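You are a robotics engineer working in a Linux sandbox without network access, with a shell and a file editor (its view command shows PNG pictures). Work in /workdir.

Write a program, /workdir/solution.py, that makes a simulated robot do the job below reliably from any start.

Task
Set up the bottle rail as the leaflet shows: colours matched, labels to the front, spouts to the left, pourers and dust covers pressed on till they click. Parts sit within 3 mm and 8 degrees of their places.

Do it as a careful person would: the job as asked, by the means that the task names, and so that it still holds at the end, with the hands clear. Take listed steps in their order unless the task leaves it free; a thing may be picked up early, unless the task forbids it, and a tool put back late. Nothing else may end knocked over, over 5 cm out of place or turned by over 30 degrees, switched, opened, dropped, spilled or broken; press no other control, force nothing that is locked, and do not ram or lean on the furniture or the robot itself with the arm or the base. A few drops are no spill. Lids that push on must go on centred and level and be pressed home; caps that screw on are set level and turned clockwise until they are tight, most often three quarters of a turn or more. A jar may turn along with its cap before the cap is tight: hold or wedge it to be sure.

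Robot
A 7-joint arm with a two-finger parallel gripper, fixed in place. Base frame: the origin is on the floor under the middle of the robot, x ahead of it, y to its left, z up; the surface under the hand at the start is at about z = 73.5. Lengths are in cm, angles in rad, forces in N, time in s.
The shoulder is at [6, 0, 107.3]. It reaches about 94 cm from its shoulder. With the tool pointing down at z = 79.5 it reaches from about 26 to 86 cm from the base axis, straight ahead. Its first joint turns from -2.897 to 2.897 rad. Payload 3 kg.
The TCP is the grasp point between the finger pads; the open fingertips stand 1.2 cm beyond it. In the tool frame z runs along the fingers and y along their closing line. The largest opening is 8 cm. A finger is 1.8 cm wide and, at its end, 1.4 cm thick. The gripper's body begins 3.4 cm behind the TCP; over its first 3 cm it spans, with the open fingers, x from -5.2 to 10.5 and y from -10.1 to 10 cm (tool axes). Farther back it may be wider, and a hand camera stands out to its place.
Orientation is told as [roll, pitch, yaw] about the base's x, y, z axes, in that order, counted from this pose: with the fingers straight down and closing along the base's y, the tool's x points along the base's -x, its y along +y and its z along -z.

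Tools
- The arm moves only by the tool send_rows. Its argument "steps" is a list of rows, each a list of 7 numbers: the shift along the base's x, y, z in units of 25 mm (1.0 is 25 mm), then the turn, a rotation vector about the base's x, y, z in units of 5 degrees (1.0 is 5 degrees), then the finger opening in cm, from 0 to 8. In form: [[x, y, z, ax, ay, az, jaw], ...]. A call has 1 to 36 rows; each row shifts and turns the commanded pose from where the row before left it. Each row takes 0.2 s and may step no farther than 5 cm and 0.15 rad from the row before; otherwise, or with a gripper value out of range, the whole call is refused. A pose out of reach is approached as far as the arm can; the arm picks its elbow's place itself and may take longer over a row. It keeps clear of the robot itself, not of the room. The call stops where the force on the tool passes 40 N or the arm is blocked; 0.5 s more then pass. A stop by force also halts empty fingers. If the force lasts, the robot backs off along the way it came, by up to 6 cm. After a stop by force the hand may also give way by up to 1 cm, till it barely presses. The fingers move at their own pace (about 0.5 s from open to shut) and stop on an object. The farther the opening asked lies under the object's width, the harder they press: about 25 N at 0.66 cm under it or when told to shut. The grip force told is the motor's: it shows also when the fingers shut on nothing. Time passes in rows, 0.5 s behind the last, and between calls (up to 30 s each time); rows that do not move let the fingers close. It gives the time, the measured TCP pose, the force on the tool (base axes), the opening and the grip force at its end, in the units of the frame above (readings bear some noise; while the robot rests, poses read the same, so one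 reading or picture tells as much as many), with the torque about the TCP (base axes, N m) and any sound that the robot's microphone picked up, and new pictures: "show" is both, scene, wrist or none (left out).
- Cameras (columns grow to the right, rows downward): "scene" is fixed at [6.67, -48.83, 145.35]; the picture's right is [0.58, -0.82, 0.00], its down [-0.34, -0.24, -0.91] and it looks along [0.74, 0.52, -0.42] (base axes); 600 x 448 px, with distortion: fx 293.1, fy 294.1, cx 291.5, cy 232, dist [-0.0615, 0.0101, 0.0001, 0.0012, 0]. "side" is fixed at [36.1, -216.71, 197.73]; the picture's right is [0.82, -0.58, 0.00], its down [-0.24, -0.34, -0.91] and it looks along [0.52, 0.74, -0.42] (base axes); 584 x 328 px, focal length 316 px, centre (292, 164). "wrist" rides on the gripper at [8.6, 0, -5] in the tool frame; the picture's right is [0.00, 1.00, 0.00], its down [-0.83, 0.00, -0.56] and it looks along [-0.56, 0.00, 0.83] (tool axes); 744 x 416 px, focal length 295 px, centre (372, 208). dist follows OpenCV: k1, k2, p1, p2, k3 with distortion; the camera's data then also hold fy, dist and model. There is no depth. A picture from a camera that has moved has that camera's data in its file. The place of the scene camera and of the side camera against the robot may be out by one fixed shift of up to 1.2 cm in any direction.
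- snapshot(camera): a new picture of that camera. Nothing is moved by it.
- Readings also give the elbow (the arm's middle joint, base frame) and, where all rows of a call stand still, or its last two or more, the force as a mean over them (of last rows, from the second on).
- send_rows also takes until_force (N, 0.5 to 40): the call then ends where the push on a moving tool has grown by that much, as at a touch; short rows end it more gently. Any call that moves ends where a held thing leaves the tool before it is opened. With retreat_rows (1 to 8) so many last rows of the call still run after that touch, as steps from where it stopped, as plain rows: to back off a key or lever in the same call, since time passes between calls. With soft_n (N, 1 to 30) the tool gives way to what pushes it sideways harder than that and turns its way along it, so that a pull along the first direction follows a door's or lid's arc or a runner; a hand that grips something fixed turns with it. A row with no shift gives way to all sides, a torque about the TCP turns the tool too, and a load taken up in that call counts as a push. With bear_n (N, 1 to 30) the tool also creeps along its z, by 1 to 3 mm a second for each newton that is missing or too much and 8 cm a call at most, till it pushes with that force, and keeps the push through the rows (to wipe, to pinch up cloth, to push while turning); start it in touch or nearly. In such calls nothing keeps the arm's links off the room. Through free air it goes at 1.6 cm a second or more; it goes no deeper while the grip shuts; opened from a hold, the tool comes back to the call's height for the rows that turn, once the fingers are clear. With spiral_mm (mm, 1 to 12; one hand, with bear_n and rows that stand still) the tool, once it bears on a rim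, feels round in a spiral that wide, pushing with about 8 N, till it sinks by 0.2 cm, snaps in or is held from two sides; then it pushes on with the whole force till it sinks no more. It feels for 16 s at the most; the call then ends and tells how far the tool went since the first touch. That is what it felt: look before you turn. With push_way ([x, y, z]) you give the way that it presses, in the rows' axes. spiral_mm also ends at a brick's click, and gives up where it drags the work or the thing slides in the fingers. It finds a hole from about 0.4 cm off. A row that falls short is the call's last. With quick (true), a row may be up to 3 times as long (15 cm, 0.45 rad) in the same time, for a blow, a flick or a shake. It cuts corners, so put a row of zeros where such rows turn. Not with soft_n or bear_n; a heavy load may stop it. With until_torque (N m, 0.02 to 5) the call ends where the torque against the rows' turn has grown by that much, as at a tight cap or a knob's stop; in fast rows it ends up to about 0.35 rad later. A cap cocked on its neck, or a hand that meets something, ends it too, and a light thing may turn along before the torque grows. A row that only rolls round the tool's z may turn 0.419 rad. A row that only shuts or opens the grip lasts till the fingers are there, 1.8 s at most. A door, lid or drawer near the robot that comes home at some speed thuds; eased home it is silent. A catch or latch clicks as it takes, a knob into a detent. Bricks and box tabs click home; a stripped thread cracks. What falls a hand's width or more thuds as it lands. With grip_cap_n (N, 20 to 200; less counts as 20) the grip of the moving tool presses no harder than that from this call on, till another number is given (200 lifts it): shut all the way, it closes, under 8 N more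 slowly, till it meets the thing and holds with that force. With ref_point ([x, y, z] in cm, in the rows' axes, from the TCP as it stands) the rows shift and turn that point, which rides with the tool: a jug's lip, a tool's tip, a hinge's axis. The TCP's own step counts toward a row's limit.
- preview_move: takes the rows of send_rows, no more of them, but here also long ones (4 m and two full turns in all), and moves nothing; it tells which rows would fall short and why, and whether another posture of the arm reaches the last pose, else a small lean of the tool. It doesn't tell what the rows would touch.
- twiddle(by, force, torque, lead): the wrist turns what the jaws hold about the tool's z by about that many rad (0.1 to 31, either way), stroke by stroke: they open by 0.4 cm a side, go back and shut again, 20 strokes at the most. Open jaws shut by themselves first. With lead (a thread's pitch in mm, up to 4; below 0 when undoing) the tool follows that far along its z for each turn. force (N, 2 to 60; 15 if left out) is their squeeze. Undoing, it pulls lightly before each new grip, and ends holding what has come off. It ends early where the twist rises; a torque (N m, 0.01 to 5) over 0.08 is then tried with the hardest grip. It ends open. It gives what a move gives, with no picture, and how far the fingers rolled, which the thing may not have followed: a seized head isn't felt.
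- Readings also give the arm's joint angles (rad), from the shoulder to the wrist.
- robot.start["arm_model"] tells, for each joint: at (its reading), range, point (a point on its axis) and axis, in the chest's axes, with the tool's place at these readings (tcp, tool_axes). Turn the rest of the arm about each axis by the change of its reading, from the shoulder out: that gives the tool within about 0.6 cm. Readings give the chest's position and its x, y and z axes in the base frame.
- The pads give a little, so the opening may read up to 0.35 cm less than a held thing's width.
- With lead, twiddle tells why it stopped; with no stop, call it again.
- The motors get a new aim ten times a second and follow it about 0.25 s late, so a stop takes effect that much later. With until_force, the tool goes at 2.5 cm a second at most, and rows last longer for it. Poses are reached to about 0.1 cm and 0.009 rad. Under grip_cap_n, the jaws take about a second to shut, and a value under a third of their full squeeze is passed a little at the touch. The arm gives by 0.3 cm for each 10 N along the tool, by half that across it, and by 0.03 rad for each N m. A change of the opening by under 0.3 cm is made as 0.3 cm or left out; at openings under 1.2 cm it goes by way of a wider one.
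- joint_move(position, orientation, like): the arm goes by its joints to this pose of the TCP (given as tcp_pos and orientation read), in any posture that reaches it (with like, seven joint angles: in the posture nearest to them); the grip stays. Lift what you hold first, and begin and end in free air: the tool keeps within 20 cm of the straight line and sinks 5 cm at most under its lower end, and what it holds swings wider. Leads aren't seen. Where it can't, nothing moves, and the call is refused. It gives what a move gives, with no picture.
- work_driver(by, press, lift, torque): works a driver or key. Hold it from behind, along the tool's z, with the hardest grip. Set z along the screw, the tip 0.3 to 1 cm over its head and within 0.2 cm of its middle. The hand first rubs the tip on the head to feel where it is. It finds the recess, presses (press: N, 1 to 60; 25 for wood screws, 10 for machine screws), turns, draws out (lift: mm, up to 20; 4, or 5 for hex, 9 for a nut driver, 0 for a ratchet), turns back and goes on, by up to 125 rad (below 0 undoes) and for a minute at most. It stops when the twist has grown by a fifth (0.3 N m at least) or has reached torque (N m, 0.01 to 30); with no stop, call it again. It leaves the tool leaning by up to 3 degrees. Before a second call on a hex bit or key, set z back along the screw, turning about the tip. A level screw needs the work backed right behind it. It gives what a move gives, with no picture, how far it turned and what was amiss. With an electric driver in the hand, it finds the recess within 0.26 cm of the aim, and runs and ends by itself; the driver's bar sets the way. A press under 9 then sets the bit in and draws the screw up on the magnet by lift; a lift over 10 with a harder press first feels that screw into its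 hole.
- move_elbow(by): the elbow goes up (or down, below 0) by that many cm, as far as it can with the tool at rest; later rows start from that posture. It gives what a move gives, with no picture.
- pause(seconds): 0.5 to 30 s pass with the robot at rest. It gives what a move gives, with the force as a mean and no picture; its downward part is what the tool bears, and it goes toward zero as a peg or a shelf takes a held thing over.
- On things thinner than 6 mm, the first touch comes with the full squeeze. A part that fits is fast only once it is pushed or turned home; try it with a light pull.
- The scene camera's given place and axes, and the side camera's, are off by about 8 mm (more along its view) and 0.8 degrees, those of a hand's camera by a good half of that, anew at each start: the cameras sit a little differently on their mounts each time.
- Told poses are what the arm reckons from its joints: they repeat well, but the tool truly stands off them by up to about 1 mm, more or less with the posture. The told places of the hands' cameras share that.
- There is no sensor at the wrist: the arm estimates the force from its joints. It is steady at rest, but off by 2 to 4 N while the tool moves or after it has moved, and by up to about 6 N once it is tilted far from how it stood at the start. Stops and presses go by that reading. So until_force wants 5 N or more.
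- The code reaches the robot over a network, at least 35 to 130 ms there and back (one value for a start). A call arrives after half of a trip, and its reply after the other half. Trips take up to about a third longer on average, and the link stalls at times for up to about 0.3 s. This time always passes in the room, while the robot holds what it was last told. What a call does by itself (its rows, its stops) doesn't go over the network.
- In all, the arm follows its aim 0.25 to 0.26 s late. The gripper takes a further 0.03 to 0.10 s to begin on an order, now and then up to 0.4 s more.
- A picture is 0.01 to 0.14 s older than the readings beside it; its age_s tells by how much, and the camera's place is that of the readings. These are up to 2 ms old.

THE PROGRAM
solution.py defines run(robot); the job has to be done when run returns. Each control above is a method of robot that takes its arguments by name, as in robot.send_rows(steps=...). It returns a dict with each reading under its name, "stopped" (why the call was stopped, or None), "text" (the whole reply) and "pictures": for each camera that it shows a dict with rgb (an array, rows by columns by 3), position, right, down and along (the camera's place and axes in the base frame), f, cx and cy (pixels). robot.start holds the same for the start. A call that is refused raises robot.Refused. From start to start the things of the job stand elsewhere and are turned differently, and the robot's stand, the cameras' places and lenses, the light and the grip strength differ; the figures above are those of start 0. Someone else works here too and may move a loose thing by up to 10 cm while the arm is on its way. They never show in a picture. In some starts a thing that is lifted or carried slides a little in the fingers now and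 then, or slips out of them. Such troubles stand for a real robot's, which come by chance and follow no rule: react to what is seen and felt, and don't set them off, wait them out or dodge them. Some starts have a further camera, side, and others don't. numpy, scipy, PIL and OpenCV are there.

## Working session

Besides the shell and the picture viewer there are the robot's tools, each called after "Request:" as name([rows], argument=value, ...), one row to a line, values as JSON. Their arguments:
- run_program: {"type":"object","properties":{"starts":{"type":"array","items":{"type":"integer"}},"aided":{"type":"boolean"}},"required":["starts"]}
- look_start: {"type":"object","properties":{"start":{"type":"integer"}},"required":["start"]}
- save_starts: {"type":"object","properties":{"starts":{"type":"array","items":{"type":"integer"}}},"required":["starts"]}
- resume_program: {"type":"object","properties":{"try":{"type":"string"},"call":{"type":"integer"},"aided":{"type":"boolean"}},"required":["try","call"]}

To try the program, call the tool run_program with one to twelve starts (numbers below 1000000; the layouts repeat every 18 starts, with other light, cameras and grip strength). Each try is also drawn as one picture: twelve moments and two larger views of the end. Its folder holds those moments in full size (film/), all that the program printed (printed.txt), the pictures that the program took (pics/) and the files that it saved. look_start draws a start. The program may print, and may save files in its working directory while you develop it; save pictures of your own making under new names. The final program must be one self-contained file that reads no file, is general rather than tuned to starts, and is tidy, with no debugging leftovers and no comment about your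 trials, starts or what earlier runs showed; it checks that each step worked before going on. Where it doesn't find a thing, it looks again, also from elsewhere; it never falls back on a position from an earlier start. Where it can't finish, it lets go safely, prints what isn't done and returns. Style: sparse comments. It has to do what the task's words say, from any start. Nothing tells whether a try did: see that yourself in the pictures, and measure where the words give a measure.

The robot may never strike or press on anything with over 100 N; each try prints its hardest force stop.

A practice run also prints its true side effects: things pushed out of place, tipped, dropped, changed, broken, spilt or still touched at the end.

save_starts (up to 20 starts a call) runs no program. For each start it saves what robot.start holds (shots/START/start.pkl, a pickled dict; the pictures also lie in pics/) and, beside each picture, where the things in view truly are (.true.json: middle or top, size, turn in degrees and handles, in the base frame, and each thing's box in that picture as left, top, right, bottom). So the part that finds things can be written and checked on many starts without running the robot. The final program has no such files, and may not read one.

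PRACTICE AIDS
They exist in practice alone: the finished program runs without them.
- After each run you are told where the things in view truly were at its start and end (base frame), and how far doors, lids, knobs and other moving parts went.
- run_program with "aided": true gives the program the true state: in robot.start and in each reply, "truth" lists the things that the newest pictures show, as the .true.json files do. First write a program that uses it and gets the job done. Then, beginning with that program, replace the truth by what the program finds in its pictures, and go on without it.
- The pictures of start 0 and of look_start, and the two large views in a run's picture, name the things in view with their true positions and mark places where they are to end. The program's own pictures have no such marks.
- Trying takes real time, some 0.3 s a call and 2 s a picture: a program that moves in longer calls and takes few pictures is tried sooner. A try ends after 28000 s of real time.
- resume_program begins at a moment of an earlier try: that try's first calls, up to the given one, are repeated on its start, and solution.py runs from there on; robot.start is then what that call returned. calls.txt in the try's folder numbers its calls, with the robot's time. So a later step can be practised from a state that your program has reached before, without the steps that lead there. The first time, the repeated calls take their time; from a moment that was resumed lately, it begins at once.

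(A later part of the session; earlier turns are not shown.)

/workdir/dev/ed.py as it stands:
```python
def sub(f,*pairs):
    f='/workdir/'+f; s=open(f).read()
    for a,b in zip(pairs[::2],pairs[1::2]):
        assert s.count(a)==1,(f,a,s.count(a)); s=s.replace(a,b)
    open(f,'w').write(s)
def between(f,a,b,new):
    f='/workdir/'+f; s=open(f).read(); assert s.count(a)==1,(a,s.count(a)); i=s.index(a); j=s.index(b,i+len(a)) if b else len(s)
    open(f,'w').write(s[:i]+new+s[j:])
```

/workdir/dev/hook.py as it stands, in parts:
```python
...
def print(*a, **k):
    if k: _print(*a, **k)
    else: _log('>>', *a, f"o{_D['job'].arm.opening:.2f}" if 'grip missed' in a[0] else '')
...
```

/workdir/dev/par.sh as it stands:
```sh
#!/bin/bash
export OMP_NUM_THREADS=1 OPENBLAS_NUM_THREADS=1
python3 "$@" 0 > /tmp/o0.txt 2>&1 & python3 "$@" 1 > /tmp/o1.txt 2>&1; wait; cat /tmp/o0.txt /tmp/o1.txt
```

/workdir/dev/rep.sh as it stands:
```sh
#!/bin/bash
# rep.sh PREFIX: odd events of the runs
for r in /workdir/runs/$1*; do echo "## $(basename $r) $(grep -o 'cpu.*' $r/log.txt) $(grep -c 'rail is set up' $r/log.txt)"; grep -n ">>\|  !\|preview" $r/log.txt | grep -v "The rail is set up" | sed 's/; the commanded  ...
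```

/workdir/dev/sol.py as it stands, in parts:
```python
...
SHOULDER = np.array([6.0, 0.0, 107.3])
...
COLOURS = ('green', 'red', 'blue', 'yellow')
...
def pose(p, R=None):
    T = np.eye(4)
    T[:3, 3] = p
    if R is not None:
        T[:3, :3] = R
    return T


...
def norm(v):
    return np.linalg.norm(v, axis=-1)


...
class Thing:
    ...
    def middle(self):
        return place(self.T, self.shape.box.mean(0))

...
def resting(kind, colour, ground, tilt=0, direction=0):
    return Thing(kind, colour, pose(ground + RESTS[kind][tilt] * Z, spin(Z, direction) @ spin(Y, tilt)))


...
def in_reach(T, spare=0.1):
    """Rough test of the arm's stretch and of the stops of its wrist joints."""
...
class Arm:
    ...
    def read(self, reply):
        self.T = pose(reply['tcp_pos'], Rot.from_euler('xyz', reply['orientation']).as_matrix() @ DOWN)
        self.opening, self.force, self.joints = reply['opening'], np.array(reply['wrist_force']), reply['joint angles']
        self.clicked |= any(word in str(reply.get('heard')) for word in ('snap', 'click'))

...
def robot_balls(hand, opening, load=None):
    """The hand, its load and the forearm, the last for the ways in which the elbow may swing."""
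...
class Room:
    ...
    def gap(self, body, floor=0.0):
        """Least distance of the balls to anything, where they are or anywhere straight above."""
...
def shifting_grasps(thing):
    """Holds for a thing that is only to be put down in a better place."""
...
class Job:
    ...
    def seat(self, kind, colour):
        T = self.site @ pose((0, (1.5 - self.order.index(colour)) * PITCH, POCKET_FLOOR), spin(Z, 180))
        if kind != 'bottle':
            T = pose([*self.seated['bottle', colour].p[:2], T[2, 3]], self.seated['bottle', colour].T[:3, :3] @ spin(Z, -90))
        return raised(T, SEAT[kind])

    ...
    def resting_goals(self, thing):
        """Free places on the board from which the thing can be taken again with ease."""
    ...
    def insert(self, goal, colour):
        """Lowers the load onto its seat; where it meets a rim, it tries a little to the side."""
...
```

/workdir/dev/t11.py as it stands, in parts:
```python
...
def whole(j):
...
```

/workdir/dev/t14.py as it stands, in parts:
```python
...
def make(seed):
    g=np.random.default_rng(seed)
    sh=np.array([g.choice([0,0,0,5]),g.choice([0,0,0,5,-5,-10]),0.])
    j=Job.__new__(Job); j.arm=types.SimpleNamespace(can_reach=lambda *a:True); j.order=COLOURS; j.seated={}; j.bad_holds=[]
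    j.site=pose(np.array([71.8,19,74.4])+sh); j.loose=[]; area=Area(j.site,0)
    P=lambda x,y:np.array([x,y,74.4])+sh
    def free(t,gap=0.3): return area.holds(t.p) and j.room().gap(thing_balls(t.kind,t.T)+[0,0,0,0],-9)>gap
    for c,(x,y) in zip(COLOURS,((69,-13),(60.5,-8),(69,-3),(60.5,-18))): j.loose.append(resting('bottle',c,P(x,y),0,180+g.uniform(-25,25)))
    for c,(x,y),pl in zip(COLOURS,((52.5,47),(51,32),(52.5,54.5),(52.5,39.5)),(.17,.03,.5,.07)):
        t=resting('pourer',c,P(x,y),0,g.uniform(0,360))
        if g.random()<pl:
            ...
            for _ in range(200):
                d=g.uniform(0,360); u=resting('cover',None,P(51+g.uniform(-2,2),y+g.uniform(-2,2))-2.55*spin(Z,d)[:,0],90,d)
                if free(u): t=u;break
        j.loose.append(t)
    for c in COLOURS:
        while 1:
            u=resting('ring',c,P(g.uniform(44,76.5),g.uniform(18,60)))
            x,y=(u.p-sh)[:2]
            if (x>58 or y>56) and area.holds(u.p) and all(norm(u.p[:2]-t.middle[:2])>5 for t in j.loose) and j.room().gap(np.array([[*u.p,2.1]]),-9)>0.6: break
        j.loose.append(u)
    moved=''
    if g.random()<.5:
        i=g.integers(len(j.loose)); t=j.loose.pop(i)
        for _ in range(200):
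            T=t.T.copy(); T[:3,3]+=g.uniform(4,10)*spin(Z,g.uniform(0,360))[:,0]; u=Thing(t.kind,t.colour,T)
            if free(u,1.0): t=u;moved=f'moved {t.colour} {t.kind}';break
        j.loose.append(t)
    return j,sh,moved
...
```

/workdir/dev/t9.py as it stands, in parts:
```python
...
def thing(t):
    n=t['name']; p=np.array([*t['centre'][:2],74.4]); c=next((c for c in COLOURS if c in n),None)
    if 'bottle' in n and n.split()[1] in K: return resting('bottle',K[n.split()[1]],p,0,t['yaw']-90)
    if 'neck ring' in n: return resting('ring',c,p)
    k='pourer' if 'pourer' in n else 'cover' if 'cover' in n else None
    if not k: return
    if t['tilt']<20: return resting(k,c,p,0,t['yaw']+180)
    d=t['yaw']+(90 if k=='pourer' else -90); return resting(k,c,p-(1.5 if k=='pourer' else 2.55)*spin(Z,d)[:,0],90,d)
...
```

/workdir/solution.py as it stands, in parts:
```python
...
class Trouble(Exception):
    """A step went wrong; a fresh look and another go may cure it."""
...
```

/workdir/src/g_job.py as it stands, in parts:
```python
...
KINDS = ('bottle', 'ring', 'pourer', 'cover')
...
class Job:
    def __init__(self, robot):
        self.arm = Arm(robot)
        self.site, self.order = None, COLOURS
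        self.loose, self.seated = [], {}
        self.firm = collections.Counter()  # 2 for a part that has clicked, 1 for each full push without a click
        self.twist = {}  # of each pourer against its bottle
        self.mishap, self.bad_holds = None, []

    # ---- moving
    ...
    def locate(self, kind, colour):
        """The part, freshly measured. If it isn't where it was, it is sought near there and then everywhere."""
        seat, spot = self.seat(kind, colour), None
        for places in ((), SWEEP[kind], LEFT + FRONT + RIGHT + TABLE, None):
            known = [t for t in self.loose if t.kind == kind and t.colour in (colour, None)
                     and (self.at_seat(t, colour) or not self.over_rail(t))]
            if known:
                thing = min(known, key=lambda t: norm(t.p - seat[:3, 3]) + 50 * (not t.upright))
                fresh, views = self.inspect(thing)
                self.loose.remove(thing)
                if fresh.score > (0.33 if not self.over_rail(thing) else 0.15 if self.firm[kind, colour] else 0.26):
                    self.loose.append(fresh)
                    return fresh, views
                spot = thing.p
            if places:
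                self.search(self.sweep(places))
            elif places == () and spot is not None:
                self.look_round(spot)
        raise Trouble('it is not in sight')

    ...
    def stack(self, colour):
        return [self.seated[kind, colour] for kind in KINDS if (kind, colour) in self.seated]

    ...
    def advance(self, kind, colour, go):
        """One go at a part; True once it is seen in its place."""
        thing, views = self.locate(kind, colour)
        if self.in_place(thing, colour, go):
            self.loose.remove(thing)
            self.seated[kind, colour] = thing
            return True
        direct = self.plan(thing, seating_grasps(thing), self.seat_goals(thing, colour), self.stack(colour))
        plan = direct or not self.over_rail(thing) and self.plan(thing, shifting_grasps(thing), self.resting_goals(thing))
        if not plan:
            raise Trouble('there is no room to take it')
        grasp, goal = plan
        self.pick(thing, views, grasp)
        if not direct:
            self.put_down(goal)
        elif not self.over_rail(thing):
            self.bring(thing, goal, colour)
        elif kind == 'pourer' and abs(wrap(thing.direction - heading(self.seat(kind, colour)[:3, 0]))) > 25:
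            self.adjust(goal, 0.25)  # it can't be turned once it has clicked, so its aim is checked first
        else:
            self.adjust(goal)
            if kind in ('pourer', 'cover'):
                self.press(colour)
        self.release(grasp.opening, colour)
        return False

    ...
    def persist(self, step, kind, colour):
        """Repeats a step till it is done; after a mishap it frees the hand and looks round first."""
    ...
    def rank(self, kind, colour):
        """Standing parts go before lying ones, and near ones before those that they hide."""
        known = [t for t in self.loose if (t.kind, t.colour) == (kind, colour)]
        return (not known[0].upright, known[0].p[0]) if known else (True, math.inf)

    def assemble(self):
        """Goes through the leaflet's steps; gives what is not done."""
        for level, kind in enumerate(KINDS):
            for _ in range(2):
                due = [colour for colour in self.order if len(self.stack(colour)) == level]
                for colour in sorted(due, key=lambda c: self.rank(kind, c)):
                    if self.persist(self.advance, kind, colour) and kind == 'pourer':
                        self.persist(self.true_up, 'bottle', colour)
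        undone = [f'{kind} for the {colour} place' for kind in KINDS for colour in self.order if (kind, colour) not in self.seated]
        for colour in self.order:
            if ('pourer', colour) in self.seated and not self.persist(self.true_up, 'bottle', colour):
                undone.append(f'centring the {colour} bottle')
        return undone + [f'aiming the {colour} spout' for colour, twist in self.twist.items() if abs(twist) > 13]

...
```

```bash
cd /workdir/dev; cat > t15.py <<'E'
"""where can a ring be taken?"""
import sys; sys.path.insert(0,'/workdir/dev')
from t11 import *
def job(sh,seated):
    j=Job.__new__(Job); j.arm=types.SimpleNamespace(can_reach=lambda *a:True); j.order=COLOURS; j.seated={}; j.bad_holds=[]
    j.site=pose(np.array([71.8,19,74.4])+sh); j.loose=[]
    P=lambda x,y:np.array([x,y,74.4])+sh
    for c,(x,y) in zip(COLOURS,((52.5,47),(51,32),(52.5,54.5),(52.5,39.5))): j.loose.append(resting('pourer',c,P(x,y)))
    for c in COLOURS*seated: j.seated['bottle',c]=Thing('bottle',c,j.seat('bottle',c))
    return j,P
def ok(j,t,grasps):
    room=j.room(); best=-9
    for g in grasps:
        if in_reach(g.hand): best=max(best,room.gap(robot_balls(g.hand,g.opening)))
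        if best>1: break
    return best
if __name__=='__main__':
  for sh in [(0,0),(5,0),(5,-5),(0,5),(5,5),(0,-10)][int(sys.argv[1])::2]:
    sh=np.array([*sh,0.]); print(sh[:2])
    for y in (37,39,41,44):
        o=''
        for seated in (1,0):
            j,P=job(sh,seated)
            for x in (70,72,74,76):
                t=resting('ring','red',P(x,y)); o+=f' {ok(j,t,shifting_grasps(t)):5.1f}'
            o+=' |'
        print(y,o,flush=True)
E
time timeout 570 ./par.sh t15.py
```

```text
[0. 0.]
37    1.0   1.1   1.2   1.1 |   1.2   1.1   1.1   1.1 |
39    1.1   1.2   1.0   1.1 |   1.1   1.1   1.1   1.1 |
41    1.1   1.1   1.1   1.2 |   1.1   1.1   1.1   1.2 |
44    1.1   1.1   1.2   1.2 |   1.1   1.1   1.2   1.2 |
[ 5. -5.]
37    1.0   1.2   1.1   0.6 |   1.2   1.1   1.2   0.6 |
39    1.1   1.2   1.2   1.2 |   1.1   1.1   1.2   1.2 |
41    1.1   1.1   1.2   1.2 |   1.1   1.1   1.2   1.2 |
44    1.1   1.2   1.2   1.2 |   1.1   1.2   1.2   1.2 |
[5. 5.]
37    1.2   0.4  -0.5  -1.5 |   1.1   0.4  -0.3  -0.4 |
39    1.2   1.2  -0.6  -0.5 |   1.2   1.2   0.0   0.6 |
41    1.2   0.7   0.8  -0.2 |   1.2   0.8   1.2   0.9 |
44    1.2   1.2   1.2  -0.6 |   1.2   1.2   1.2   1.2 |
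[5. 0.]
37    1.2   1.0   0.5   0.1 |   1.1   1.1   0.5   0.4 |
39    1.1   1.2   0.7  -0.1 |   1.1   1.2   0.7   0.6 |
41    1.2   1.2   1.1   1.2 |   1.2   1.2   1.1   1.2 |
44    1.2   1.2   1.2   1.2 |   1.2   1.2   1.2   1.2 |
[0. 5.]
37    1.0   1.2   1.0   0.2 |   1.2   1.1   1.1   0.4 |
39    1.0   1.2   1.2   1.2 |   1.1   1.1   1.2   1.2 |
41    1.1   1.2   1.2   1.2 |   1.1   1.2   1.2   1.2 |
44    1.2   1.2   1.2   1.2 |   1.2   1.2   1.2   1.2 |
[  0. -10.]
37    1.2   1.2   1.1   1.1 |   1.1   1.1   1.1   1.1 |
39    1.1   1.1   1.2   1.1 |   1.1   1.1   1.2   1.1 |
41    1.0   1.2   1.2   1.1 |   1.0   1.2   1.2   1.1 |
44    1.1   1.1   1.1   1.1 |   1.1   1.1   1.1   1.1 |
real	0m17.195s
user	0m33.735s
sys	0m0.118s
```

```bash
cd /workdir/dev; python - <<'E'
s=open('t14.py').read()
s=s.replace("j.room().gap(np.array([[*u.p,2.1]]),-9)>0.6: break","j.room().gap(np.array([[*u.p,2.1]]),-9)>1.5 and norm(u.p-SHOULDER)<94.3: break")
s=s.replace("if free(u,1.0): t=u","if free(u,1.5) and norm(u.p-SHOULDER)<94.3: t=u")
s=s.replace("sh=np.array([g.choice([0,0,0,5]),g.choice([0,0,0,5,-5,-10]),0.])","sh=np.array([[0,0,0],[0,0,0],[5,0,0],[5,-5,0],[0,5,0],[0,-5,0],[0,-10,0],[5,-10,0.]][g.integers(8)])")
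open('t14.py','w').write(s)
E
(timeout 1500 ./par.sh t14.py 100 260 > /tmp/t14.txt 2>&1; echo done >> /tmp/t14.txt) & sleep 570; cat /tmp/o0.txt /tmp/o1.txt | grep -v "shifts [0-9]* $"; cat /tmp/o0.txt /tmp/o1.txt | wc -l
```

```text
154 [5 0] moved None cover shifts 1 ['NO PLAN red ring [80.9 38.2 75. ]']
168 [ 5 -5] moved green pourer shifts 1 ['NO PLAN blue pourer [63.8 56.5 76. ]']
176 [0 0]  shifts 1 ['NO PLAN blue cover [51.   8.6 75.9]', 'NO PLAN yellow cover [51.   8.6 75.9]']
184 [5 0] moved green bottle shifts 1 ['NO PLAN green ring [63.3 57.2 75. ]']
96
```

```bash
cd /workdir/dev; cat /tmp/t14.txt | tail -3; cat /tmp/o0.txt /tmp/o1.txt | grep -v "shifts [0-9]* $"; cat /tmp/o0.txt /tmp/o1.txt | wc -l; pgrep -af t14; grep -n "play on the neck" ../solution.py
```

```text
257 [  0 -10] moved None cover shifts 2 
259 [0 0] moved None cover shifts 2 
done
154 [5 0] moved None cover shifts 1 ['NO PLAN red ring [80.9 38.2 75. ]']
168 [ 5 -5] moved green pourer shifts 1 ['NO PLAN blue pourer [63.8 56.5 76. ]']
176 [0 0]  shifts 1 ['NO PLAN blue cover [51.   8.6 75.9]', 'NO PLAN yellow cover [51.   8.6 75.9]']
184 [5 0] moved green bottle shifts 1 ['NO PLAN green ring [63.3 57.2 75. ]']
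210 [5 0]  shifts 0 ['NO PLAN blue pourer [63.6 60.4 76. ]']
160
1248:        ring = stack[1].refit(views, (5, 3, 2), (0.3, 0.3, 0.3, 0, 0, 0))  # it has some play on the neck
```

```bash
cd /workdir/dev; cat > t16.py <<'E'
import sys; sys.path.insert(0,'/workdir/dev')
from t14 import *
for seed in [168,176,184,210][int(sys.argv[1])::2]:
    j,sh,moved=make(seed)
    print(seed,sh,' '.join(f"{str(t.colour)[0]}{t.kind[0]}({t.middle[0]-sh[0]:.0f},{t.middle[1]-sh[1]:.0f}{'' if t.upright else f'L{t.direction:.0f}'})" for t in j.loose if t.kind!='bottle'))
    print('   ',whole(j))
    for t in j.loose:
        G=list(shifting_grasps(t)); room=j.room(t)
        r=[(room.gap(robot_balls(g.hand,g.opening)),hd(g.hand),g.width) for g in G if in_reach(g.hand)]
        print('    left',t.colour,t.kind,len(G),len(r),sorted(r)[-2:], len(j.resting_goals(t)))
E
./par.sh t16.py
```

```text
168 [ 5 -5  0] rp(51,32) bp(59,61L-31) yp(52,40) Nc(51,8) Nc(52,1L86) Nc(51,-6) Nc(52,-14L-134) gr(76,42) rr(72,56) br(63,26) yr(46,58) gp(62,51L14)
     NO PLAN blue pourer [63.8 56.5 76. ] gpL[y14p-0 w3.2 g1.6>y150p-0 g1.6 by 4] gpL[y150p-42 w3.2 g1.4>y-10p48 g1.4]
    left blue pourer 252 64 [(np.float64(-0.22369774202081194), 'y239p-36', 1.04), (np.float64(0.10775837932906152), 'y69p24', 1.04)] 60
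    left None cover 216 130 [(np.float64(1.5699999999999932), 'y61p-0', 3.0), (np.float64(1.5699999999999932), 'y61p-0', 3.0)] 60
184 [5 0 0] gp(52,47) rp(51,32) bp(52,54) yp(48,37L-156) Nc(51,8) Nc(51,1) Nc(51,-6) Nc(51,-12L-10) gr(58,57) rr(66,53) br(66,41) yr(61,30)
     NO PLAN green ring [63.3 57.2 75. ] ypL[y24p-0 w0.72 g1.6>y-30p-0 g1.6 by 15] ypL[y150p-45 w3.2 g1.3>y40p45 g2.1]
    left green pourer 14 8 [(np.float64(2.1499999999999946), 'y85p-0', 0.72), (np.float64(2.1499999999999946), 'y95p-0', 0.72)] 60
    left None cover 216 168 [(np.float64(1.5699999999999932), 'y5p-0', 3.0), (np.float64(1.5699999999999932), 'y5p-0', 3.0)] 60
    left green ring 2040 625 [(np.float64(1.23490381056765), 'y240p-30', 4.2), (np.float64(1.23490381056765), 'y240p-30', 4.2)] 60
176 [0 0 0] gp(52,47) rp(51,32) bp(59,61L-108) yp(52,40) Nc(49,7L-140) Nc(52,3L-75) Nc(51,-6) Nc(51,-13) gr(68,45) rr(58,32) br(71,55) yr(64,53)
     bpL[y87p12 w0.72 g0.8>y15p12 g1.6 by 11] bpL[y180p-42 w3.2 g1.4>y-0p48 g0.9] NO PLAN blue cover [51.   8.6 75.9] NO PLAN yellow cover [51.   8.6 75.9]
    left None cover 216 126 [(np.float64(-0.3857847323130439), 'y205p-0', 3.0), (np.float64(-0.3857847323130372), 'y25p-0', 3.0)] 60
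    left None cover 216 216 [(np.float64(1.5699999999999932), 'y90p-0', 3.0), (np.float64(1.5699999999999932), 'y90p-0', 3.0)] 60
210 [5 0 0] gp(52,47) rp(51,32) bp(59,60L-46) yp(47,46L172) Nc(50,10L-58) Nc(51,1) Nc(51,-6) Nc(51,-13) gr(60,52) rr(65,38) br(58,33) yr(58,19)
     ypL[y172p-45 w3.2 g1.3>y-20p45 g1.5] NO PLAN blue pourer [63.6 60.4 76. ]
    left blue pourer 252 15 [(np.float64(-1.101043283209934), 'y54p24', 1.04), (np.float64(-0.04538686016006599), 'y234p-36', 1.04)] 60
    left None cover 216 216 [(np.float64(1.5699999999999932), 'y137p-0', 3.0), (np.float64(1.5699999999999932), 'y137p-0', 3.0)] 60
```

```bash
cd /workdir/dev; python - <<'E'
from ed import *
sub('src/g_job.py',
"""        self.mishap, self.bad_holds = None, []
""","""        self.mishap, self.bad_holds, self.hemmed_in = None, [], []
""",
"""                thing = min(known, key=lambda t: norm(t.p - seat[:3, 3]) + 50 * (not t.upright))
""","""                thing = min(known, key=lambda t: (sum(norm(t.p - p) < 2 for p in self.hemmed_in),
                                                  not t.upright, norm(t.p - seat[:3, 3])))
""",
"""        if not plan:
            raise Trouble('there is no room to take it')
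        grasp, goal = plan
""","""        if not plan:
            self.hemmed_in.append(thing.p)
            raise Trouble('there is no room to take it')
        grasp, goal = plan
""",
"""        \"\"\"Goes through the leaflet's steps; gives what is not done.\"\"\"
        for level, kind in enumerate(KINDS):
            for _ in range(2):
                due = [colour for colour in self.order if len(self.stack(colour)) == level]
                for colour in sorted(due, key=lambda c: self.rank(kind, c)):
                    if self.persist(self.advance, kind, colour) and kind == 'pourer':
                        self.persist(self.true_up, 'bottle', colour)
""","""        \"\"\"Goes through the leaflet's steps, returning to parts that others may have blocked; gives what is not done.\"\"\"
        for kind in sorted(2 * KINDS, key=KINDS.index) + list(KINDS):
            due = [colour for colour in self.order if len(self.stack(colour)) == KINDS.index(kind)]
            for colour in sorted(due, key=lambda c: self.rank(kind, c)):
                if self.persist(self.advance, kind, colour) and kind == 'pourer':
                    self.persist(self.true_up, 'bottle', colour)
""")
E
grep -n "bad_holds" resume.py; ./build.sh dev/hook.py; python -c "import ast;ast.parse(open('/workdir/solution.py').read())"; sed -n 1,60p resume.py
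```

```text
"""resume.py run call [bodyfile]: builds solution.py that goes on from that call"""
import sys,pickle,glob,subprocess,base64
L=pickle.load(open(glob.glob(f'/workdir/runs/{sys.argv[1]}*/log.pkl')[0],'rb'))
if len(sys.argv)<3: print(list(L['states'])); sys.exit()
st=L['states'][int(sys.argv[2])]
subprocess.run(['/workdir/dev/build.sh','dev/hook.py'])
open('/workdir/solution.py','a').write(f'''
import base64
def _restore(s):
    d = pickle.loads(base64.b64decode({base64.b64encode(st)!r}))
    s.site, s.order, s.arm.mount, s.arm.gains, s.firm, s.arm.jaw, s.twist = d['site'], d['order'], d['mount'], d['gains'], d.get('firm') or collections.Counter({{k: 2 for k in d.get('clicked', ())}}), d['jaw'], d.get('twist', {{}})
    s.loose = [Thing(*t) for t in d['loose']]; s.seated = {{k: Thing(*t) for k, t in d['seated'].items()}}
Job.survey = _restore
'''+(open(sys.argv[3]).read() if len(sys.argv)>3 else ''))
```

Request:
run_program(starts=[180,181,182,183,184,185,186,187,188,189], aided=true)

```text
start 180: the program ran to its end; ended at 1293 s after 778 calls; force stops 0; side effects: none; picture: runs/027_start180/film.png
truly, at the start (base frame, cm): house gin bottle middle [69.0, -13.0, 82.6], turned -78.0 degrees; green neck ring middle [60.2, 44.5, 75.0], turned 33.0 degrees; house rum bottle middle [60.5, -8.0, 82.6], turned -110.0 degrees; red neck ring middle [71.6, 51.3, 75.0], turned -172.0 degrees; house vodka bottle middle [69.0, -3.0, 82.6], turned -65.0 degrees; blue neck ring middle [61.3, 23.4, 75.0], turned 58.0 degrees; house tequila bottle middle [60.5, -18.0, 82.6], turned -98.0 degrees; yellow neck ring middle [58.9, 54.6, 75.0], turned -110.0 degrees; green pourer middle [52.5, 47.0, 78.2], turned -50.0 degrees; dust cover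 middle [51.0, 8.0, 76.9], turned -90.0 degrees; red pourer middle [51.0, 32.0, 78.2], turned -150.0 degrees; dust cover middle [51.0, 1.0, 76.9], turned -90.0 degrees; blue pourer middle [52.0, 57.6, 76.0], turned -164.0 degrees; dust cover middle [49.7, -5.0, 75.9], turned 87.0 degrees; yellow pourer middle [52.5, 39.5, 78.2], turned -15.0 degrees; dust cover middle [51.0, -13.0, 76.9], turned -90.0 degrees
truly, at the end (base frame, cm): house gin bottle middle [71.8, 29.5, 83.2], turned -90.0 degrees; green neck ring middle [71.7, 29.4, 88.3], turned -77.0 degrees; house rum bottle middle [71.8, 22.4, 83.2], turned -91.0 degrees; red neck ring middle [71.8, 22.3, 88.3], turned 178.0 degrees; house vodka bottle middle [71.8, 15.6, 83.2], turned -89.0 degrees; blue neck ring middle [71.8, 15.5, 88.3], turned 149.0 degrees; house tequila bottle middle [71.8, 8.4, 83.2], turned -90.0 degrees; yellow neck ring middle [71.9, 8.4, 88.4], turned 180.0 degrees; green pourer middle [71.8, 29.5, 93.5], turned -90.0 degrees; dust cover middle [71.8, 29.5, 95.0], turned -110.0 degrees; red pourer middle [71.8, 22.4, 93.5], turned -86.0 degrees; dust cover middle [71.8, 22.4, 95.0], turned -112.0 degrees; blue pourer middle [71.8, 15.6, 93.5], turned -88.0 degrees; dust cover middle [71.8, 8.4, 95.0], turned -179.0 degrees; yellow pourer middle [71.8, 8.4, 93.5], turned -88.0 degrees; dust cover middle [71.8, 15.6, 95.0], turned 1.0 degrees

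start 181: the program ran to its end; ended at 1192 s after 739 calls; force stops 0; side effects: none; picture: runs/027_start181/film.png
truly, at the start (base frame, cm): house gin bottle middle [75.2, -17.4, 82.6], turned 88.0 degrees; green neck ring middle [67.4, 50.8, 75.0], turned 33.0 degrees; house rum bottle middle [65.5, -13.0, 82.6], turned -110.0 degrees; red neck ring middle [79.8, 39.8, 75.0], turned -149.0 degrees; house vodka bottle middle [74.0, -8.0, 82.6], turned -65.0 degrees; blue neck ring middle [66.9, 19.7, 75.0], turned -5.0 degrees; house tequila bottle middle [66.5, -24.0, 82.6], turned -48.0 degrees; yellow neck ring middle [66.4, 32.9, 75.0], turned 126.0 degrees; green pourer middle [57.5, 42.0, 78.2], turned -50.0 degrees; dust cover middle [56.0, 3.0, 76.9], turned -90.0 degrees; red pourer middle [56.0, 27.0, 78.2], turned -150.0 degrees; dust cover middle [55.7, -2.5, 75.9], turned 46.0 degrees; blue pourer middle [57.5, 49.5, 78.2], turned -70.0 degrees; dust cover middle [56.0, -11.0, 76.9], turned -90.0 degrees; yellow pourer middle [57.5, 34.5, 78.2], turned -15.0 degrees; dust cover middle [56.0, -18.0, 76.9], turned -90.0 degrees
truly, at the end (base frame, cm): house gin bottle middle [76.7, 24.3, 83.2], turned -90.0 degrees; green neck ring middle [76.8, 24.3, 88.3], turned 26.0 degrees; house rum bottle middle [76.9, 17.5, 83.2], turned -90.0 degrees; red neck ring middle [76.9, 17.6, 88.3], turned -89.0 degrees; house vodka bottle middle [76.7, 10.6, 83.2], turned -89.0 degrees; blue neck ring middle [76.7, 10.5, 88.3], turned 86.0 degrees; house tequila bottle middle [76.9, 3.4, 83.2], turned -89.0 degrees; yellow neck ring middle [76.9, 3.5, 88.3], turned 68.0 degrees; green pourer middle [76.7, 24.3, 93.5], turned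 -90.0 degrees; dust cover middle [76.7, 24.3, 95.0], turned -121.0 degrees; red pourer middle [76.9, 17.5, 93.5], turned -89.0 degrees; dust cover middle [76.9, 3.4, 95.0], turned -179.0 degrees; blue pourer middle [76.7, 10.6, 93.5], turned -88.0 degrees; dust cover middle [76.9, 17.5, 95.0], turned -90.0 degrees; yellow pourer middle [76.9, 3.4, 93.5], turned -89.0 degrees; dust cover middle [76.7, 10.6, 95.0], turned 1.0 degrees

start 182: the program ran to its end; ended at 1379 s after 813 calls; force stops 0; side effects: none; picture: runs/027_start182/film.png
truly, at the start (base frame, cm): house gin bottle middle [69.0, -8.0, 82.6], turned -78.0 degrees; green neck ring middle [67.5, 46.7, 75.0], turned 88.0 degrees; house rum bottle middle [60.3, -1.1, 82.6], turned 99.0 degrees; house vodka bottle middle [69.0, 2.0, 82.6], turned -65.0 degrees; blue neck ring middle [74.4, 42.1, 75.0], turned 176.0 degrees; house tequila bottle middle [60.5, -13.0, 82.6], turned -98.0 degrees; yellow neck ring middle [45.1, 63.4, 75.0], turned 141.0 degrees; green pourer middle [52.5, 52.0, 78.2], turned -50.0 degrees; dust cover middle [51.0, 13.0, 76.9], turned -90.0 degrees; red pourer middle [51.0, 37.0, 78.2], turned -150.0 degrees; dust cover middle [51.0, 6.0, 76.9], turned -90.0 degrees; blue pourer middle [52.5, 59.5, 78.2], turned -70.0 degrees; dust cover middle [51.0, -1.0, 76.9], turned -90.0 degrees; yellow pourer middle [52.5, 44.5, 78.2], turned -15.0 degrees; dust cover middle [51.0, -8.0, 76.9], turned -90.0 degrees; small wooden bin middle [67.5, -29.0, 77.2], turned -90.0 degrees
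truly, at the end (base frame, cm): house gin bottle middle [71.9, 34.5, 83.2], turned -90.0 degrees; green neck ring middle [71.8, 34.5, 88.3], turned 90.0 degrees; house rum bottle middle [71.8, 27.6, 83.2], turned -89.0 degrees; red neck ring middle [71.8, 27.7, 88.3], turned -56.0 degrees; house vodka bottle middle [71.9, 20.5, 83.2], turned -89.0 degrees; blue neck ring middle [71.9, 20.6, 88.3], turned 97.0 degrees; house tequila bottle middle [71.9, 13.5, 83.2], turned -91.0 degrees; yellow neck ring middle [72.0, 13.6, 88.3], turned 170.0 degrees; green pourer middle [71.9, 34.5, 93.5], turned -89.0 degrees; dust cover middle [71.9, 34.5, 95.0], turned -109.0 degrees; red pourer middle [71.8, 27.6, 93.5], turned -89.0 degrees; dust cover middle [71.8, 27.6, 95.0], turned -1.0 degrees; blue pourer middle [71.9, 20.5, 93.5], turned -91.0 degrees; dust cover middle [71.9, 20.5, 95.0], turned -86.0 degrees; yellow pourer middle [71.9, 13.5, 93.5], turned -92.0 degrees; dust cover middle [71.9, 13.5, 95.0], turned 0.0 degrees

start 183: the program ran to its end; ended at 1366 s after 837 calls; force stops 0; side effects: none; picture: runs/027_start183/film.png
truly, at the start (base frame, cm): house gin bottle middle [68.8, -11.8, 82.6], turned -176.0 degrees; green neck ring middle [59.0, 42.7, 75.0], turned -93.0 degrees; house rum bottle middle [60.5, -8.0, 82.6], turned -110.0 degrees; red neck ring middle [71.0, 57.3, 75.0], turned -74.0 degrees; house vodka bottle middle [70.0, -1.5, 82.6], turned -99.0 degrees; blue neck ring middle [71.4, 41.4, 75.0], turned -156.0 degrees; house tequila bottle middle [60.5, -18.0, 82.6], turned -98.0 degrees; yellow neck ring middle [46.5, 57.7, 75.0], turned 96.0 degrees; green pourer middle [52.5, 47.0, 78.2], turned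 -50.0 degrees; dust cover middle [51.0, 8.0, 76.9], turned -90.0 degrees; red pourer middle [51.0, 32.0, 78.2], turned -150.0 degrees; dust cover middle [51.0, 1.0, 76.9], turned -90.0 degrees; blue pourer middle [55.9, 60.1, 76.0], turned 64.0 degrees; dust cover middle [51.0, -6.0, 76.9], turned -90.0 degrees; yellow pourer middle [52.5, 39.5, 78.2], turned -15.0 degrees; dust cover middle [51.0, -13.0, 76.9], turned -90.0 degrees
truly, at the end (base frame, cm): house gin bottle middle [71.8, 29.5, 83.2], turned -88.0 degrees; green neck ring middle [71.7, 29.6, 88.3], turned 158.0 degrees; house rum bottle middle [71.8, 22.6, 83.2], turned -89.0 degrees; red neck ring middle [71.9, 22.6, 88.3], turned -63.0 degrees; house vodka bottle middle [71.8, 15.5, 83.2], turned -89.0 degrees; blue neck ring middle [71.8, 15.7, 88.3], turned -65.0 degrees; house tequila bottle middle [71.8, 8.6, 83.2], turned -89.0 degrees; yellow neck ring middle [71.8, 8.7, 88.3], turned 58.0 degrees; green pourer middle [71.8, 29.5, 93.5], turned -89.0 degrees; dust cover middle [71.8, 29.5, 95.0], turned -109.0 degrees; red pourer middle [71.8, 22.6, 93.5], turned -89.0 degrees; dust cover middle [71.8, 22.6, 95.0], turned -89.0 degrees; blue pourer middle [71.8, 15.5, 93.5], turned -89.0 degrees; dust cover middle [71.8, 15.5, 95.0], turned -87.0 degrees; yellow pourer middle [71.8, 8.6, 93.5], turned -89.0 degrees; dust cover middle [71.8, 8.6, 95.0], turned 1.0 degrees

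start 184: the program ran to its end; ended at 1312 s after 811 calls; force stops 0; side effects: none; picture: runs/027_start184/film.png
truly, at the start (base frame, cm): house gin bottle middle [68.4, -13.8, 82.6], turned -161.0 degrees; green neck ring middle [62.7, 51.8, 75.0], turned -21.0 degrees; house rum bottle middle [59.2, -8.5, 82.6], turned -165.0 degrees; red neck ring middle [69.6, 53.1, 75.0], turned 65.0 degrees; house vodka bottle middle [69.0, -3.0, 82.6], turned -65.0 degrees; blue neck ring middle [68.5, 40.0, 75.0], turned -90.0 degrees; house tequila bottle middle [60.3, -18.8, 82.6], turned 78.0 degrees; yellow neck ring middle [59.5, 33.3, 75.0], turned 2.0 degrees; green pourer middle [52.5, 47.0, 78.2], turned -50.0 degrees; dust cover middle [51.0, 8.0, 76.9], turned -90.0 degrees; red pourer middle [51.0, 32.0, 78.2], turned -150.0 degrees; dust cover middle [51.0, 1.0, 76.9], turned -90.0 degrees; blue pourer middle [53.0, 59.3, 76.0], turned 45.0 degrees; dust cover middle [51.0, -6.0, 76.9], turned -90.0 degrees; yellow pourer middle [52.5, 39.5, 78.2], turned -15.0 degrees; dust cover middle [50.1, -13.3, 75.9], turned 127.0 degrees
truly, at the end (base frame, cm): house gin bottle middle [71.8, 29.4, 83.2], turned -91.0 degrees; green neck ring middle [71.8, 29.4, 88.3], turned -23.0 degrees; house rum bottle middle [71.8, 22.6, 83.2], turned -89.0 degrees; red neck ring middle [71.8, 22.5, 88.3], turned 76.0 degrees; house vodka bottle middle [71.8, 15.4, 83.2], turned -90.0 degrees; blue neck ring middle [71.8, 15.4, 88.3], turned -100.0 degrees; house tequila bottle middle [71.7, 8.5, 83.2], turned -91.0 degrees; yellow neck ring middle [71.7, 8.4, 88.3], turned -89.0 degrees; green pourer middle [71.8, 29.4, 93.5], turned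 -92.0 degrees; dust cover middle [71.8, 29.4, 95.0], turned -100.0 degrees; red pourer middle [71.8, 22.6, 93.5], turned -89.0 degrees; dust cover middle [71.8, 22.6, 95.0], turned -89.0 degrees; blue pourer middle [71.8, 15.4, 93.5], turned -90.0 degrees; dust cover middle [71.8, 15.4, 95.0], turned -101.0 degrees; yellow pourer middle [71.7, 8.5, 93.5], turned -90.0 degrees; dust cover middle [71.7, 8.5, 95.0], turned -180.0 degrees

start 185: the program ran to its end; ended at 1333 s after 819 calls; force stops 0; side effects: none; picture: runs/027_start185/film.png
truly, at the start (base frame, cm): house gin bottle middle [69.0, -23.0, 82.6], turned -78.0 degrees; green neck ring middle [61.6, 26.8, 75.0], turned -113.0 degrees; house rum bottle middle [60.5, -18.0, 82.6], turned -110.0 degrees; house vodka bottle middle [69.0, -13.0, 82.6], turned -65.0 degrees; blue neck ring middle [69.3, 27.6, 75.0], turned -98.0 degrees; house tequila bottle middle [60.5, -28.0, 82.6], turned -98.0 degrees; yellow neck ring middle [59.4, 36.3, 75.0], turned 5.0 degrees; green pourer middle [52.5, 37.0, 78.2], turned -50.0 degrees; dust cover middle [51.0, -2.0, 76.9], turned -90.0 degrees; red pourer middle [51.0, 22.0, 78.2], turned -150.0 degrees; dust cover middle [49.3, -7.5, 75.9], turned 1.0 degrees; blue pourer middle [52.5, 44.5, 78.2], turned -70.0 degrees; dust cover middle [50.8, -17.7, 75.9], turned 0.0 degrees; yellow pourer middle [52.5, 29.5, 78.2], turned -15.0 degrees; dust cover middle [50.8, -24.8, 75.9], turned -128.0 degrees; bottle board middle [61.5, 9.0, 74.8], turned -90.0 degrees
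truly, at the end (base frame, cm): house gin bottle middle [71.8, 19.5, 83.2], turned -91.0 degrees; green neck ring middle [71.8, 19.4, 88.3], turned -85.0 degrees; house rum bottle middle [71.7, 12.4, 83.2], turned -87.0 degrees; red neck ring middle [71.6, 12.4, 88.3], turned -112.0 degrees; house vodka bottle middle [71.8, 5.4, 83.2], turned -91.0 degrees; blue neck ring middle [71.7, 5.4, 88.3], turned 41.0 degrees; house tequila bottle middle [71.8, -1.7, 83.2], turned -90.0 degrees; yellow neck ring middle [71.8, -1.6, 88.3], turned -86.0 degrees; green pourer middle [71.8, 19.5, 93.5], turned -88.0 degrees; dust cover middle [71.8, 19.5, 95.0], turned -124.0 degrees; red pourer middle [71.7, 12.4, 93.5], turned -86.0 degrees; dust cover middle [71.7, 12.4, 95.0], turned -175.0 degrees; blue pourer middle [71.8, 5.4, 93.5], turned -90.0 degrees; dust cover middle [71.8, 5.4, 95.0], turned -179.0 degrees; yellow pourer middle [71.8, -1.7, 93.5], turned -89.0 degrees; dust cover middle [71.8, -1.7, 95.0], turned 179.0 degrees

start 186: the program ran to its end; ended at 1284 s after 797 calls; force stops 0; side effects: none; picture: runs/027_start186/film.png
truly, at the start (base frame, cm): house gin bottle middle [74.0, -13.0, 82.6], turned -78.0 degrees; green neck ring middle [69.5, 59.0, 75.0], turned 132.0 degrees; house rum bottle middle [65.5, -8.0, 82.6], turned -110.0 degrees; red neck ring middle [76.9, 48.2, 75.0], turned -45.0 degrees; house vodka bottle middle [74.0, -3.0, 82.6], turned -65.0 degrees; blue neck ring middle [67.5, 26.6, 75.0], turned -24.0 degrees; house tequila bottle middle [64.7, -19.0, 82.6], turned 134.0 degrees; yellow neck ring middle [65.4, 52.1, 75.0], turned 2.0 degrees; green pourer middle [57.5, 47.0, 78.2], turned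 -50.0 degrees; dust cover middle [56.0, 8.0, 76.9], turned -90.0 degrees; red pourer middle [56.0, 32.0, 78.2], turned -150.0 degrees; dust cover middle [56.0, 1.0, 76.9], turned -90.0 degrees; blue pourer middle [57.2, 58.8, 76.0], turned 146.0 degrees; dust cover middle [56.0, -6.0, 76.9], turned -90.0 degrees; yellow pourer middle [57.5, 39.5, 78.2], turned -15.0 degrees; dust cover middle [56.0, -13.0, 76.9], turned -90.0 degrees
truly, at the end (base frame, cm): house gin bottle middle [76.8, 29.6, 83.2], turned -91.0 degrees; green neck ring middle [76.8, 29.6, 88.3], turned 42.0 degrees; house rum bottle middle [76.8, 22.5, 83.2], turned -91.0 degrees; red neck ring middle [76.9, 22.6, 88.3], turned 15.0 degrees; house vodka bottle middle [76.9, 15.4, 83.2], turned -91.0 degrees; blue neck ring middle [76.9, 15.3, 88.3], turned 66.0 degrees; house tequila bottle middle [76.8, 8.4, 83.2], turned -89.0 degrees; yellow neck ring middle [76.7, 8.5, 88.3], turned -7.0 degrees; green pourer middle [76.8, 29.6, 93.5], turned -90.0 degrees; dust cover middle [76.8, 29.6, 95.0], turned -110.0 degrees; red pourer middle [76.8, 22.5, 93.5], turned -89.0 degrees; dust cover middle [76.8, 22.5, 95.0], turned -91.0 degrees; blue pourer middle [76.9, 15.4, 93.5], turned -90.0 degrees; dust cover middle [76.9, 15.4, 95.0], turned -91.0 degrees; yellow pourer middle [76.8, 8.4, 93.5], turned -90.0 degrees; dust cover middle [76.8, 8.4, 95.0], turned 2.0 degrees

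start 187: the program ran to its end; ended at 1079 s after 681 calls; force stops 0; side effects: none; picture: runs/027_start187/film.png
truly, at the start (base frame, cm): house gin bottle middle [69.0, -13.0, 82.6], turned -78.0 degrees; green neck ring middle [58.7, 57.0, 75.0], turned 8.0 degrees; house rum bottle middle [60.5, -8.0, 82.6], turned -110.0 degrees; red neck ring middle [75.1, 42.8, 75.0], turned -109.0 degrees; house vodka bottle middle [69.0, -3.0, 82.6], turned -65.0 degrees; blue neck ring middle [73.8, 48.9, 75.0], turned -88.0 degrees; house tequila bottle middle [60.5, -18.0, 82.6], turned -98.0 degrees; yellow neck ring middle [66.4, 58.9, 75.0], turned 81.0 degrees; green pourer middle [52.5, 47.0, 78.2], turned -50.0 degrees; dust cover middle [51.0, 8.0, 76.9], turned -90.0 degrees; red pourer middle [51.0, 32.0, 78.2], turned -150.0 degrees; dust cover middle [51.0, 1.0, 76.9], turned -90.0 degrees; blue pourer middle [52.5, 54.5, 78.2], turned -70.0 degrees; dust cover middle [51.0, -6.0, 76.9], turned -90.0 degrees; yellow pourer middle [52.5, 39.5, 78.2], turned -15.0 degrees; dust cover middle [51.0, -13.0, 76.9], turned -90.0 degrees
truly, at the end (base frame, cm): house gin bottle middle [71.9, 29.5, 83.2], turned -91.0 degrees; green neck ring middle [72.0, 29.5, 88.3], turned -23.0 degrees; house rum bottle middle [71.7, 22.6, 83.2], turned -90.0 degrees; red neck ring middle [71.7, 22.5, 88.3], turned -79.0 degrees; house vodka bottle middle [71.8, 15.4, 83.2], turned -90.0 degrees; blue neck ring middle [71.8, 15.5, 88.3], turned -98.0 degrees; house tequila bottle middle [71.7, 8.5, 83.2], turned -89.0 degrees; yellow neck ring middle [71.7, 8.5, 88.3], turned 52.0 degrees; green pourer middle [71.9, 29.5, 93.5], turned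 -88.0 degrees; dust cover middle [71.9, 29.5, 95.0], turned -100.0 degrees; red pourer middle [71.7, 22.6, 93.5], turned -87.0 degrees; dust cover middle [71.7, 22.6, 95.0], turned -89.0 degrees; blue pourer middle [71.8, 15.4, 93.5], turned -87.0 degrees; dust cover middle [71.8, 15.4, 95.0], turned -89.0 degrees; yellow pourer middle [71.7, 8.5, 93.5], turned -89.0 degrees; dust cover middle [71.7, 8.5, 95.0], turned 2.0 degrees

start 188: the program ran to its end; ended at 1382 s after 876 calls; force stops 0; side effects: none; picture: runs/027_start188/film.png
truly, at the start (base frame, cm): house gin bottle middle [74.0, -13.0, 82.6], turned -78.0 degrees; green neck ring middle [69.3, 58.2, 75.0], turned -165.0 degrees; house rum bottle middle [65.5, -8.0, 82.6], turned -110.0 degrees; red neck ring middle [74.0, 46.1, 75.0], turned 24.0 degrees; house vodka bottle middle [74.0, -3.0, 82.6], turned -65.0 degrees; blue neck ring middle [76.0, 37.2, 75.0], turned -63.0 degrees; house tequila bottle middle [65.5, -18.0, 82.6], turned -98.0 degrees; yellow neck ring middle [67.5, 35.0, 75.0], turned 81.0 degrees; green pourer middle [59.1, 51.9, 76.0], turned -141.0 degrees; dust cover middle [56.0, 8.0, 76.9], turned -90.0 degrees; red pourer middle [56.0, 32.0, 78.2], turned -150.0 degrees; dust cover middle [56.0, 1.0, 76.9], turned -90.0 degrees; blue pourer middle [58.7, 59.8, 76.0], turned -35.0 degrees; dust cover middle [56.0, -6.0, 76.9], turned -90.0 degrees; yellow pourer middle [57.5, 39.5, 78.2], turned -15.0 degrees; dust cover middle [56.0, -13.0, 76.9], turned -90.0 degrees
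truly, at the end (base frame, cm): house gin bottle middle [76.7, 29.5, 83.2], turned -90.0 degrees; house rum bottle middle [76.8, 22.3, 83.2], turned -91.0 degrees; red neck ring middle [76.9, 22.5, 88.3], turned 93.0 degrees; house vodka bottle middle [76.9, 15.5, 83.2], turned -90.0 degrees; blue neck ring middle [76.9, 15.5, 88.3], turned 58.0 degrees; house tequila bottle middle [76.8, 8.5, 83.2], turned -89.0 degrees; yellow neck ring middle [76.8, 8.5, 88.3], turned 62.0 degrees; green pourer middle [76.7, 29.5, 93.5], turned -89.0 degrees; dust cover middle [76.7, 29.5, 95.0], turned -99.0 degrees; red pourer middle [76.8, 22.3, 93.5], turned -89.0 degrees; dust cover middle [76.8, 22.3, 95.0], turned -91.0 degrees; blue pourer middle [76.9, 15.5, 93.5], turned -90.0 degrees; dust cover middle [76.9, 15.5, 95.0], turned -90.0 degrees; yellow pourer middle [76.8, 8.5, 93.5], turned -90.0 degrees; dust cover middle [76.8, 8.5, 95.0], turned 2.0 degrees; bottle board middle [66.5, 19.0, 74.8], turned -90.0 degrees

start 189: the program ran to its end; ended at 1285 s after 778 calls; force stops 0; side effects: none; picture: runs/027_start189/film.png
truly, at the start (base frame, cm): house gin bottle middle [69.0, -13.0, 82.6], turned -78.0 degrees; green neck ring middle [66.0, 59.8, 75.0], turned 74.0 degrees; house rum bottle middle [60.5, -8.0, 82.6], turned -110.0 degrees; red neck ring middle [70.5, 49.8, 75.0], turned -67.0 degrees; house vodka bottle middle [69.0, -3.0, 82.6], turned -65.0 degrees; blue neck ring middle [73.0, 41.8, 75.0], turned 119.0 degrees; house tequila bottle middle [60.5, -18.0, 82.6], turned -98.0 degrees; yellow neck ring middle [62.7, 51.5, 75.0], turned 167.0 degrees; green pourer middle [52.5, 47.0, 78.2], turned -50.0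 degrees; dust cover middle [51.0, 8.0, 76.9], turned -90.0 degrees; red pourer middle [51.0, 32.0, 78.2], turned -150.0 degrees; dust cover middle [51.0, 1.0, 76.9], turned -90.0 degrees; blue pourer middle [53.7, 58.0, 76.0], turned 30.0 degrees; dust cover middle [51.0, -6.0, 76.9], turned -90.0 degrees; yellow pourer middle [55.8, 35.2, 76.0], turned -57.0 degrees; dust cover middle [51.0, -13.0, 76.9], turned -90.0 degrees
truly, at the end (base frame, cm): house gin bottle middle [71.7, 29.6, 83.2], turned -90.0 degrees; green neck ring middle [71.7, 29.6, 88.3], turned 53.0 degrees; house rum bottle middle [71.9, 22.6, 83.2], turned -90.0 degrees; red neck ring middle [71.9, 22.6, 88.3], turned -87.0 degrees; house vodka bottle middle [71.7, 15.5, 83.2], turned -88.0 degrees; blue neck ring middle [71.8, 15.5, 88.3], turned 130.0 degrees; house tequila bottle middle [71.8, 8.6, 83.2], turned -90.0 degrees; yellow neck ring middle [71.8, 8.5, 88.3], turned 157.0 degrees; green pourer middle [71.7, 29.6, 93.5], turned -91.0 degrees; dust cover middle [71.7, 29.6, 95.0], turned -100.0 degrees; red pourer middle [71.9, 22.6, 93.5], turned -92.0 degrees; dust cover middle [71.9, 22.6, 95.0], turned -89.0 degrees; blue pourer middle [71.7, 15.5, 93.5], turned -89.0 degrees; dust cover middle [71.7, 15.5, 95.0], turned -88.0 degrees; yellow pourer middle [71.8, 8.6, 93.5], turned -92.0 degrees; dust cover middle [71.8, 8.6, 95.0], turned 1.0 degrees
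```

```bash
cd /workdir/dev; python acc.py 027 | head -16; ./rep.sh 027 200 8
```

```text
027_start180 0.00/0.14 +0/+0 | 0.10/0.20 -1/+4 | 0.10/0.00 +1/+2 | 0.10/0.14 +0/+2
027_start181 0.22/0.20 +0/+0 | 0.10/0.14 +0/+1 | 0.14/0.10 +1/+2 | 0.14/0.10 +1/+1
027_start182 0.10/0.00 +0/+1 | 0.10/0.20 +1/+1 | 0.10/0.14 +1/-1 | 0.10/0.22 -1/-2
027_start183 0.00/0.14 +2/+1 | 0.10/0.14 +1/+1 | 0.00/0.20 +1/+1 | 0.10/0.20 +1/+1
027_start184 0.10/0.10 -1/-2 | 0.10/0.00 +1/+1 | 0.10/0.10 +0/+0 | 0.10/0.14 -1/+0
027_start185 0.00/0.10 -1/+2 | 0.14/0.22 +3/+4 | 0.10/0.14 -1/+0 | 0.20/0.10 +0/+1
027_start186 0.10/0.10 -1/+0 | 0.00/0.14 -1/+1 | 0.14/0.22 -1/+0 | 0.10/0.10 +1/+0
027_start187 0.10/0.20 -1/+2 | 0.14/0.10 +0/+3 | 0.10/0.00 +0/+3 | 0.10/0.10 +1/+1
027_start188 0.10/0.10 +0/+1 | 0.20/0.10 -1/+1 | 0.10/0.10 +0/+0 | 0.00/0.00 +1/+0
027_start189 0.14/0.14 +0/-1 | 0.14/0.14 +0/-2 | 0.10/0.00 +2/+1 | 0.10/0.00 +0/-2
mean [ 0.   -0.01  0.01  0.    0.   -0.01  0.2   0.72]
std [0.07 0.09 0.09 0.1  0.07 0.09 0.98 1.43]
bottle [0.1  0.14 0.2  0.22]
ring [0.12 0.2  0.22 0.22]
pourer [0.1  0.14 0.2  0.22]
ring-bottle [0.1  0.14 0.2  0.22]
## 027_start180 cpu 57 1
## 027_start181 cpu 51 1
## 027_start182 cpu 69 1
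50:[277 v57] >> red ring: it does not go in 
132:[664 v137] >> red cover: it has been moved 
## 027_start183 cpu 60 1
54:[240 v60] >> blue ring: the grip missed o0.00
## 027_start184 cpu 57 1
## 027_start185 cpu 70 1
40:[175 v50] >> green ring: it has been moved 
159:[727 v151] ! unwound [ 0.28 0.12 -0.04 1.79 0.01 1.23 0.24] [ 64.02 14.01 111.97]
170:[771 v157] ! unwound [ 0.3 0.12 -0.07 1.8 0.01 1.23 0.23] [ 64.03 13.97 111.97]
## 027_start186 cpu 52 1
## 027_start187 cpu 47 1
## 027_start188 cpu 67 1
33:[164 v45] >> yellow ring: the grip missed o0.00
## 027_start189 cpu 53 1
```

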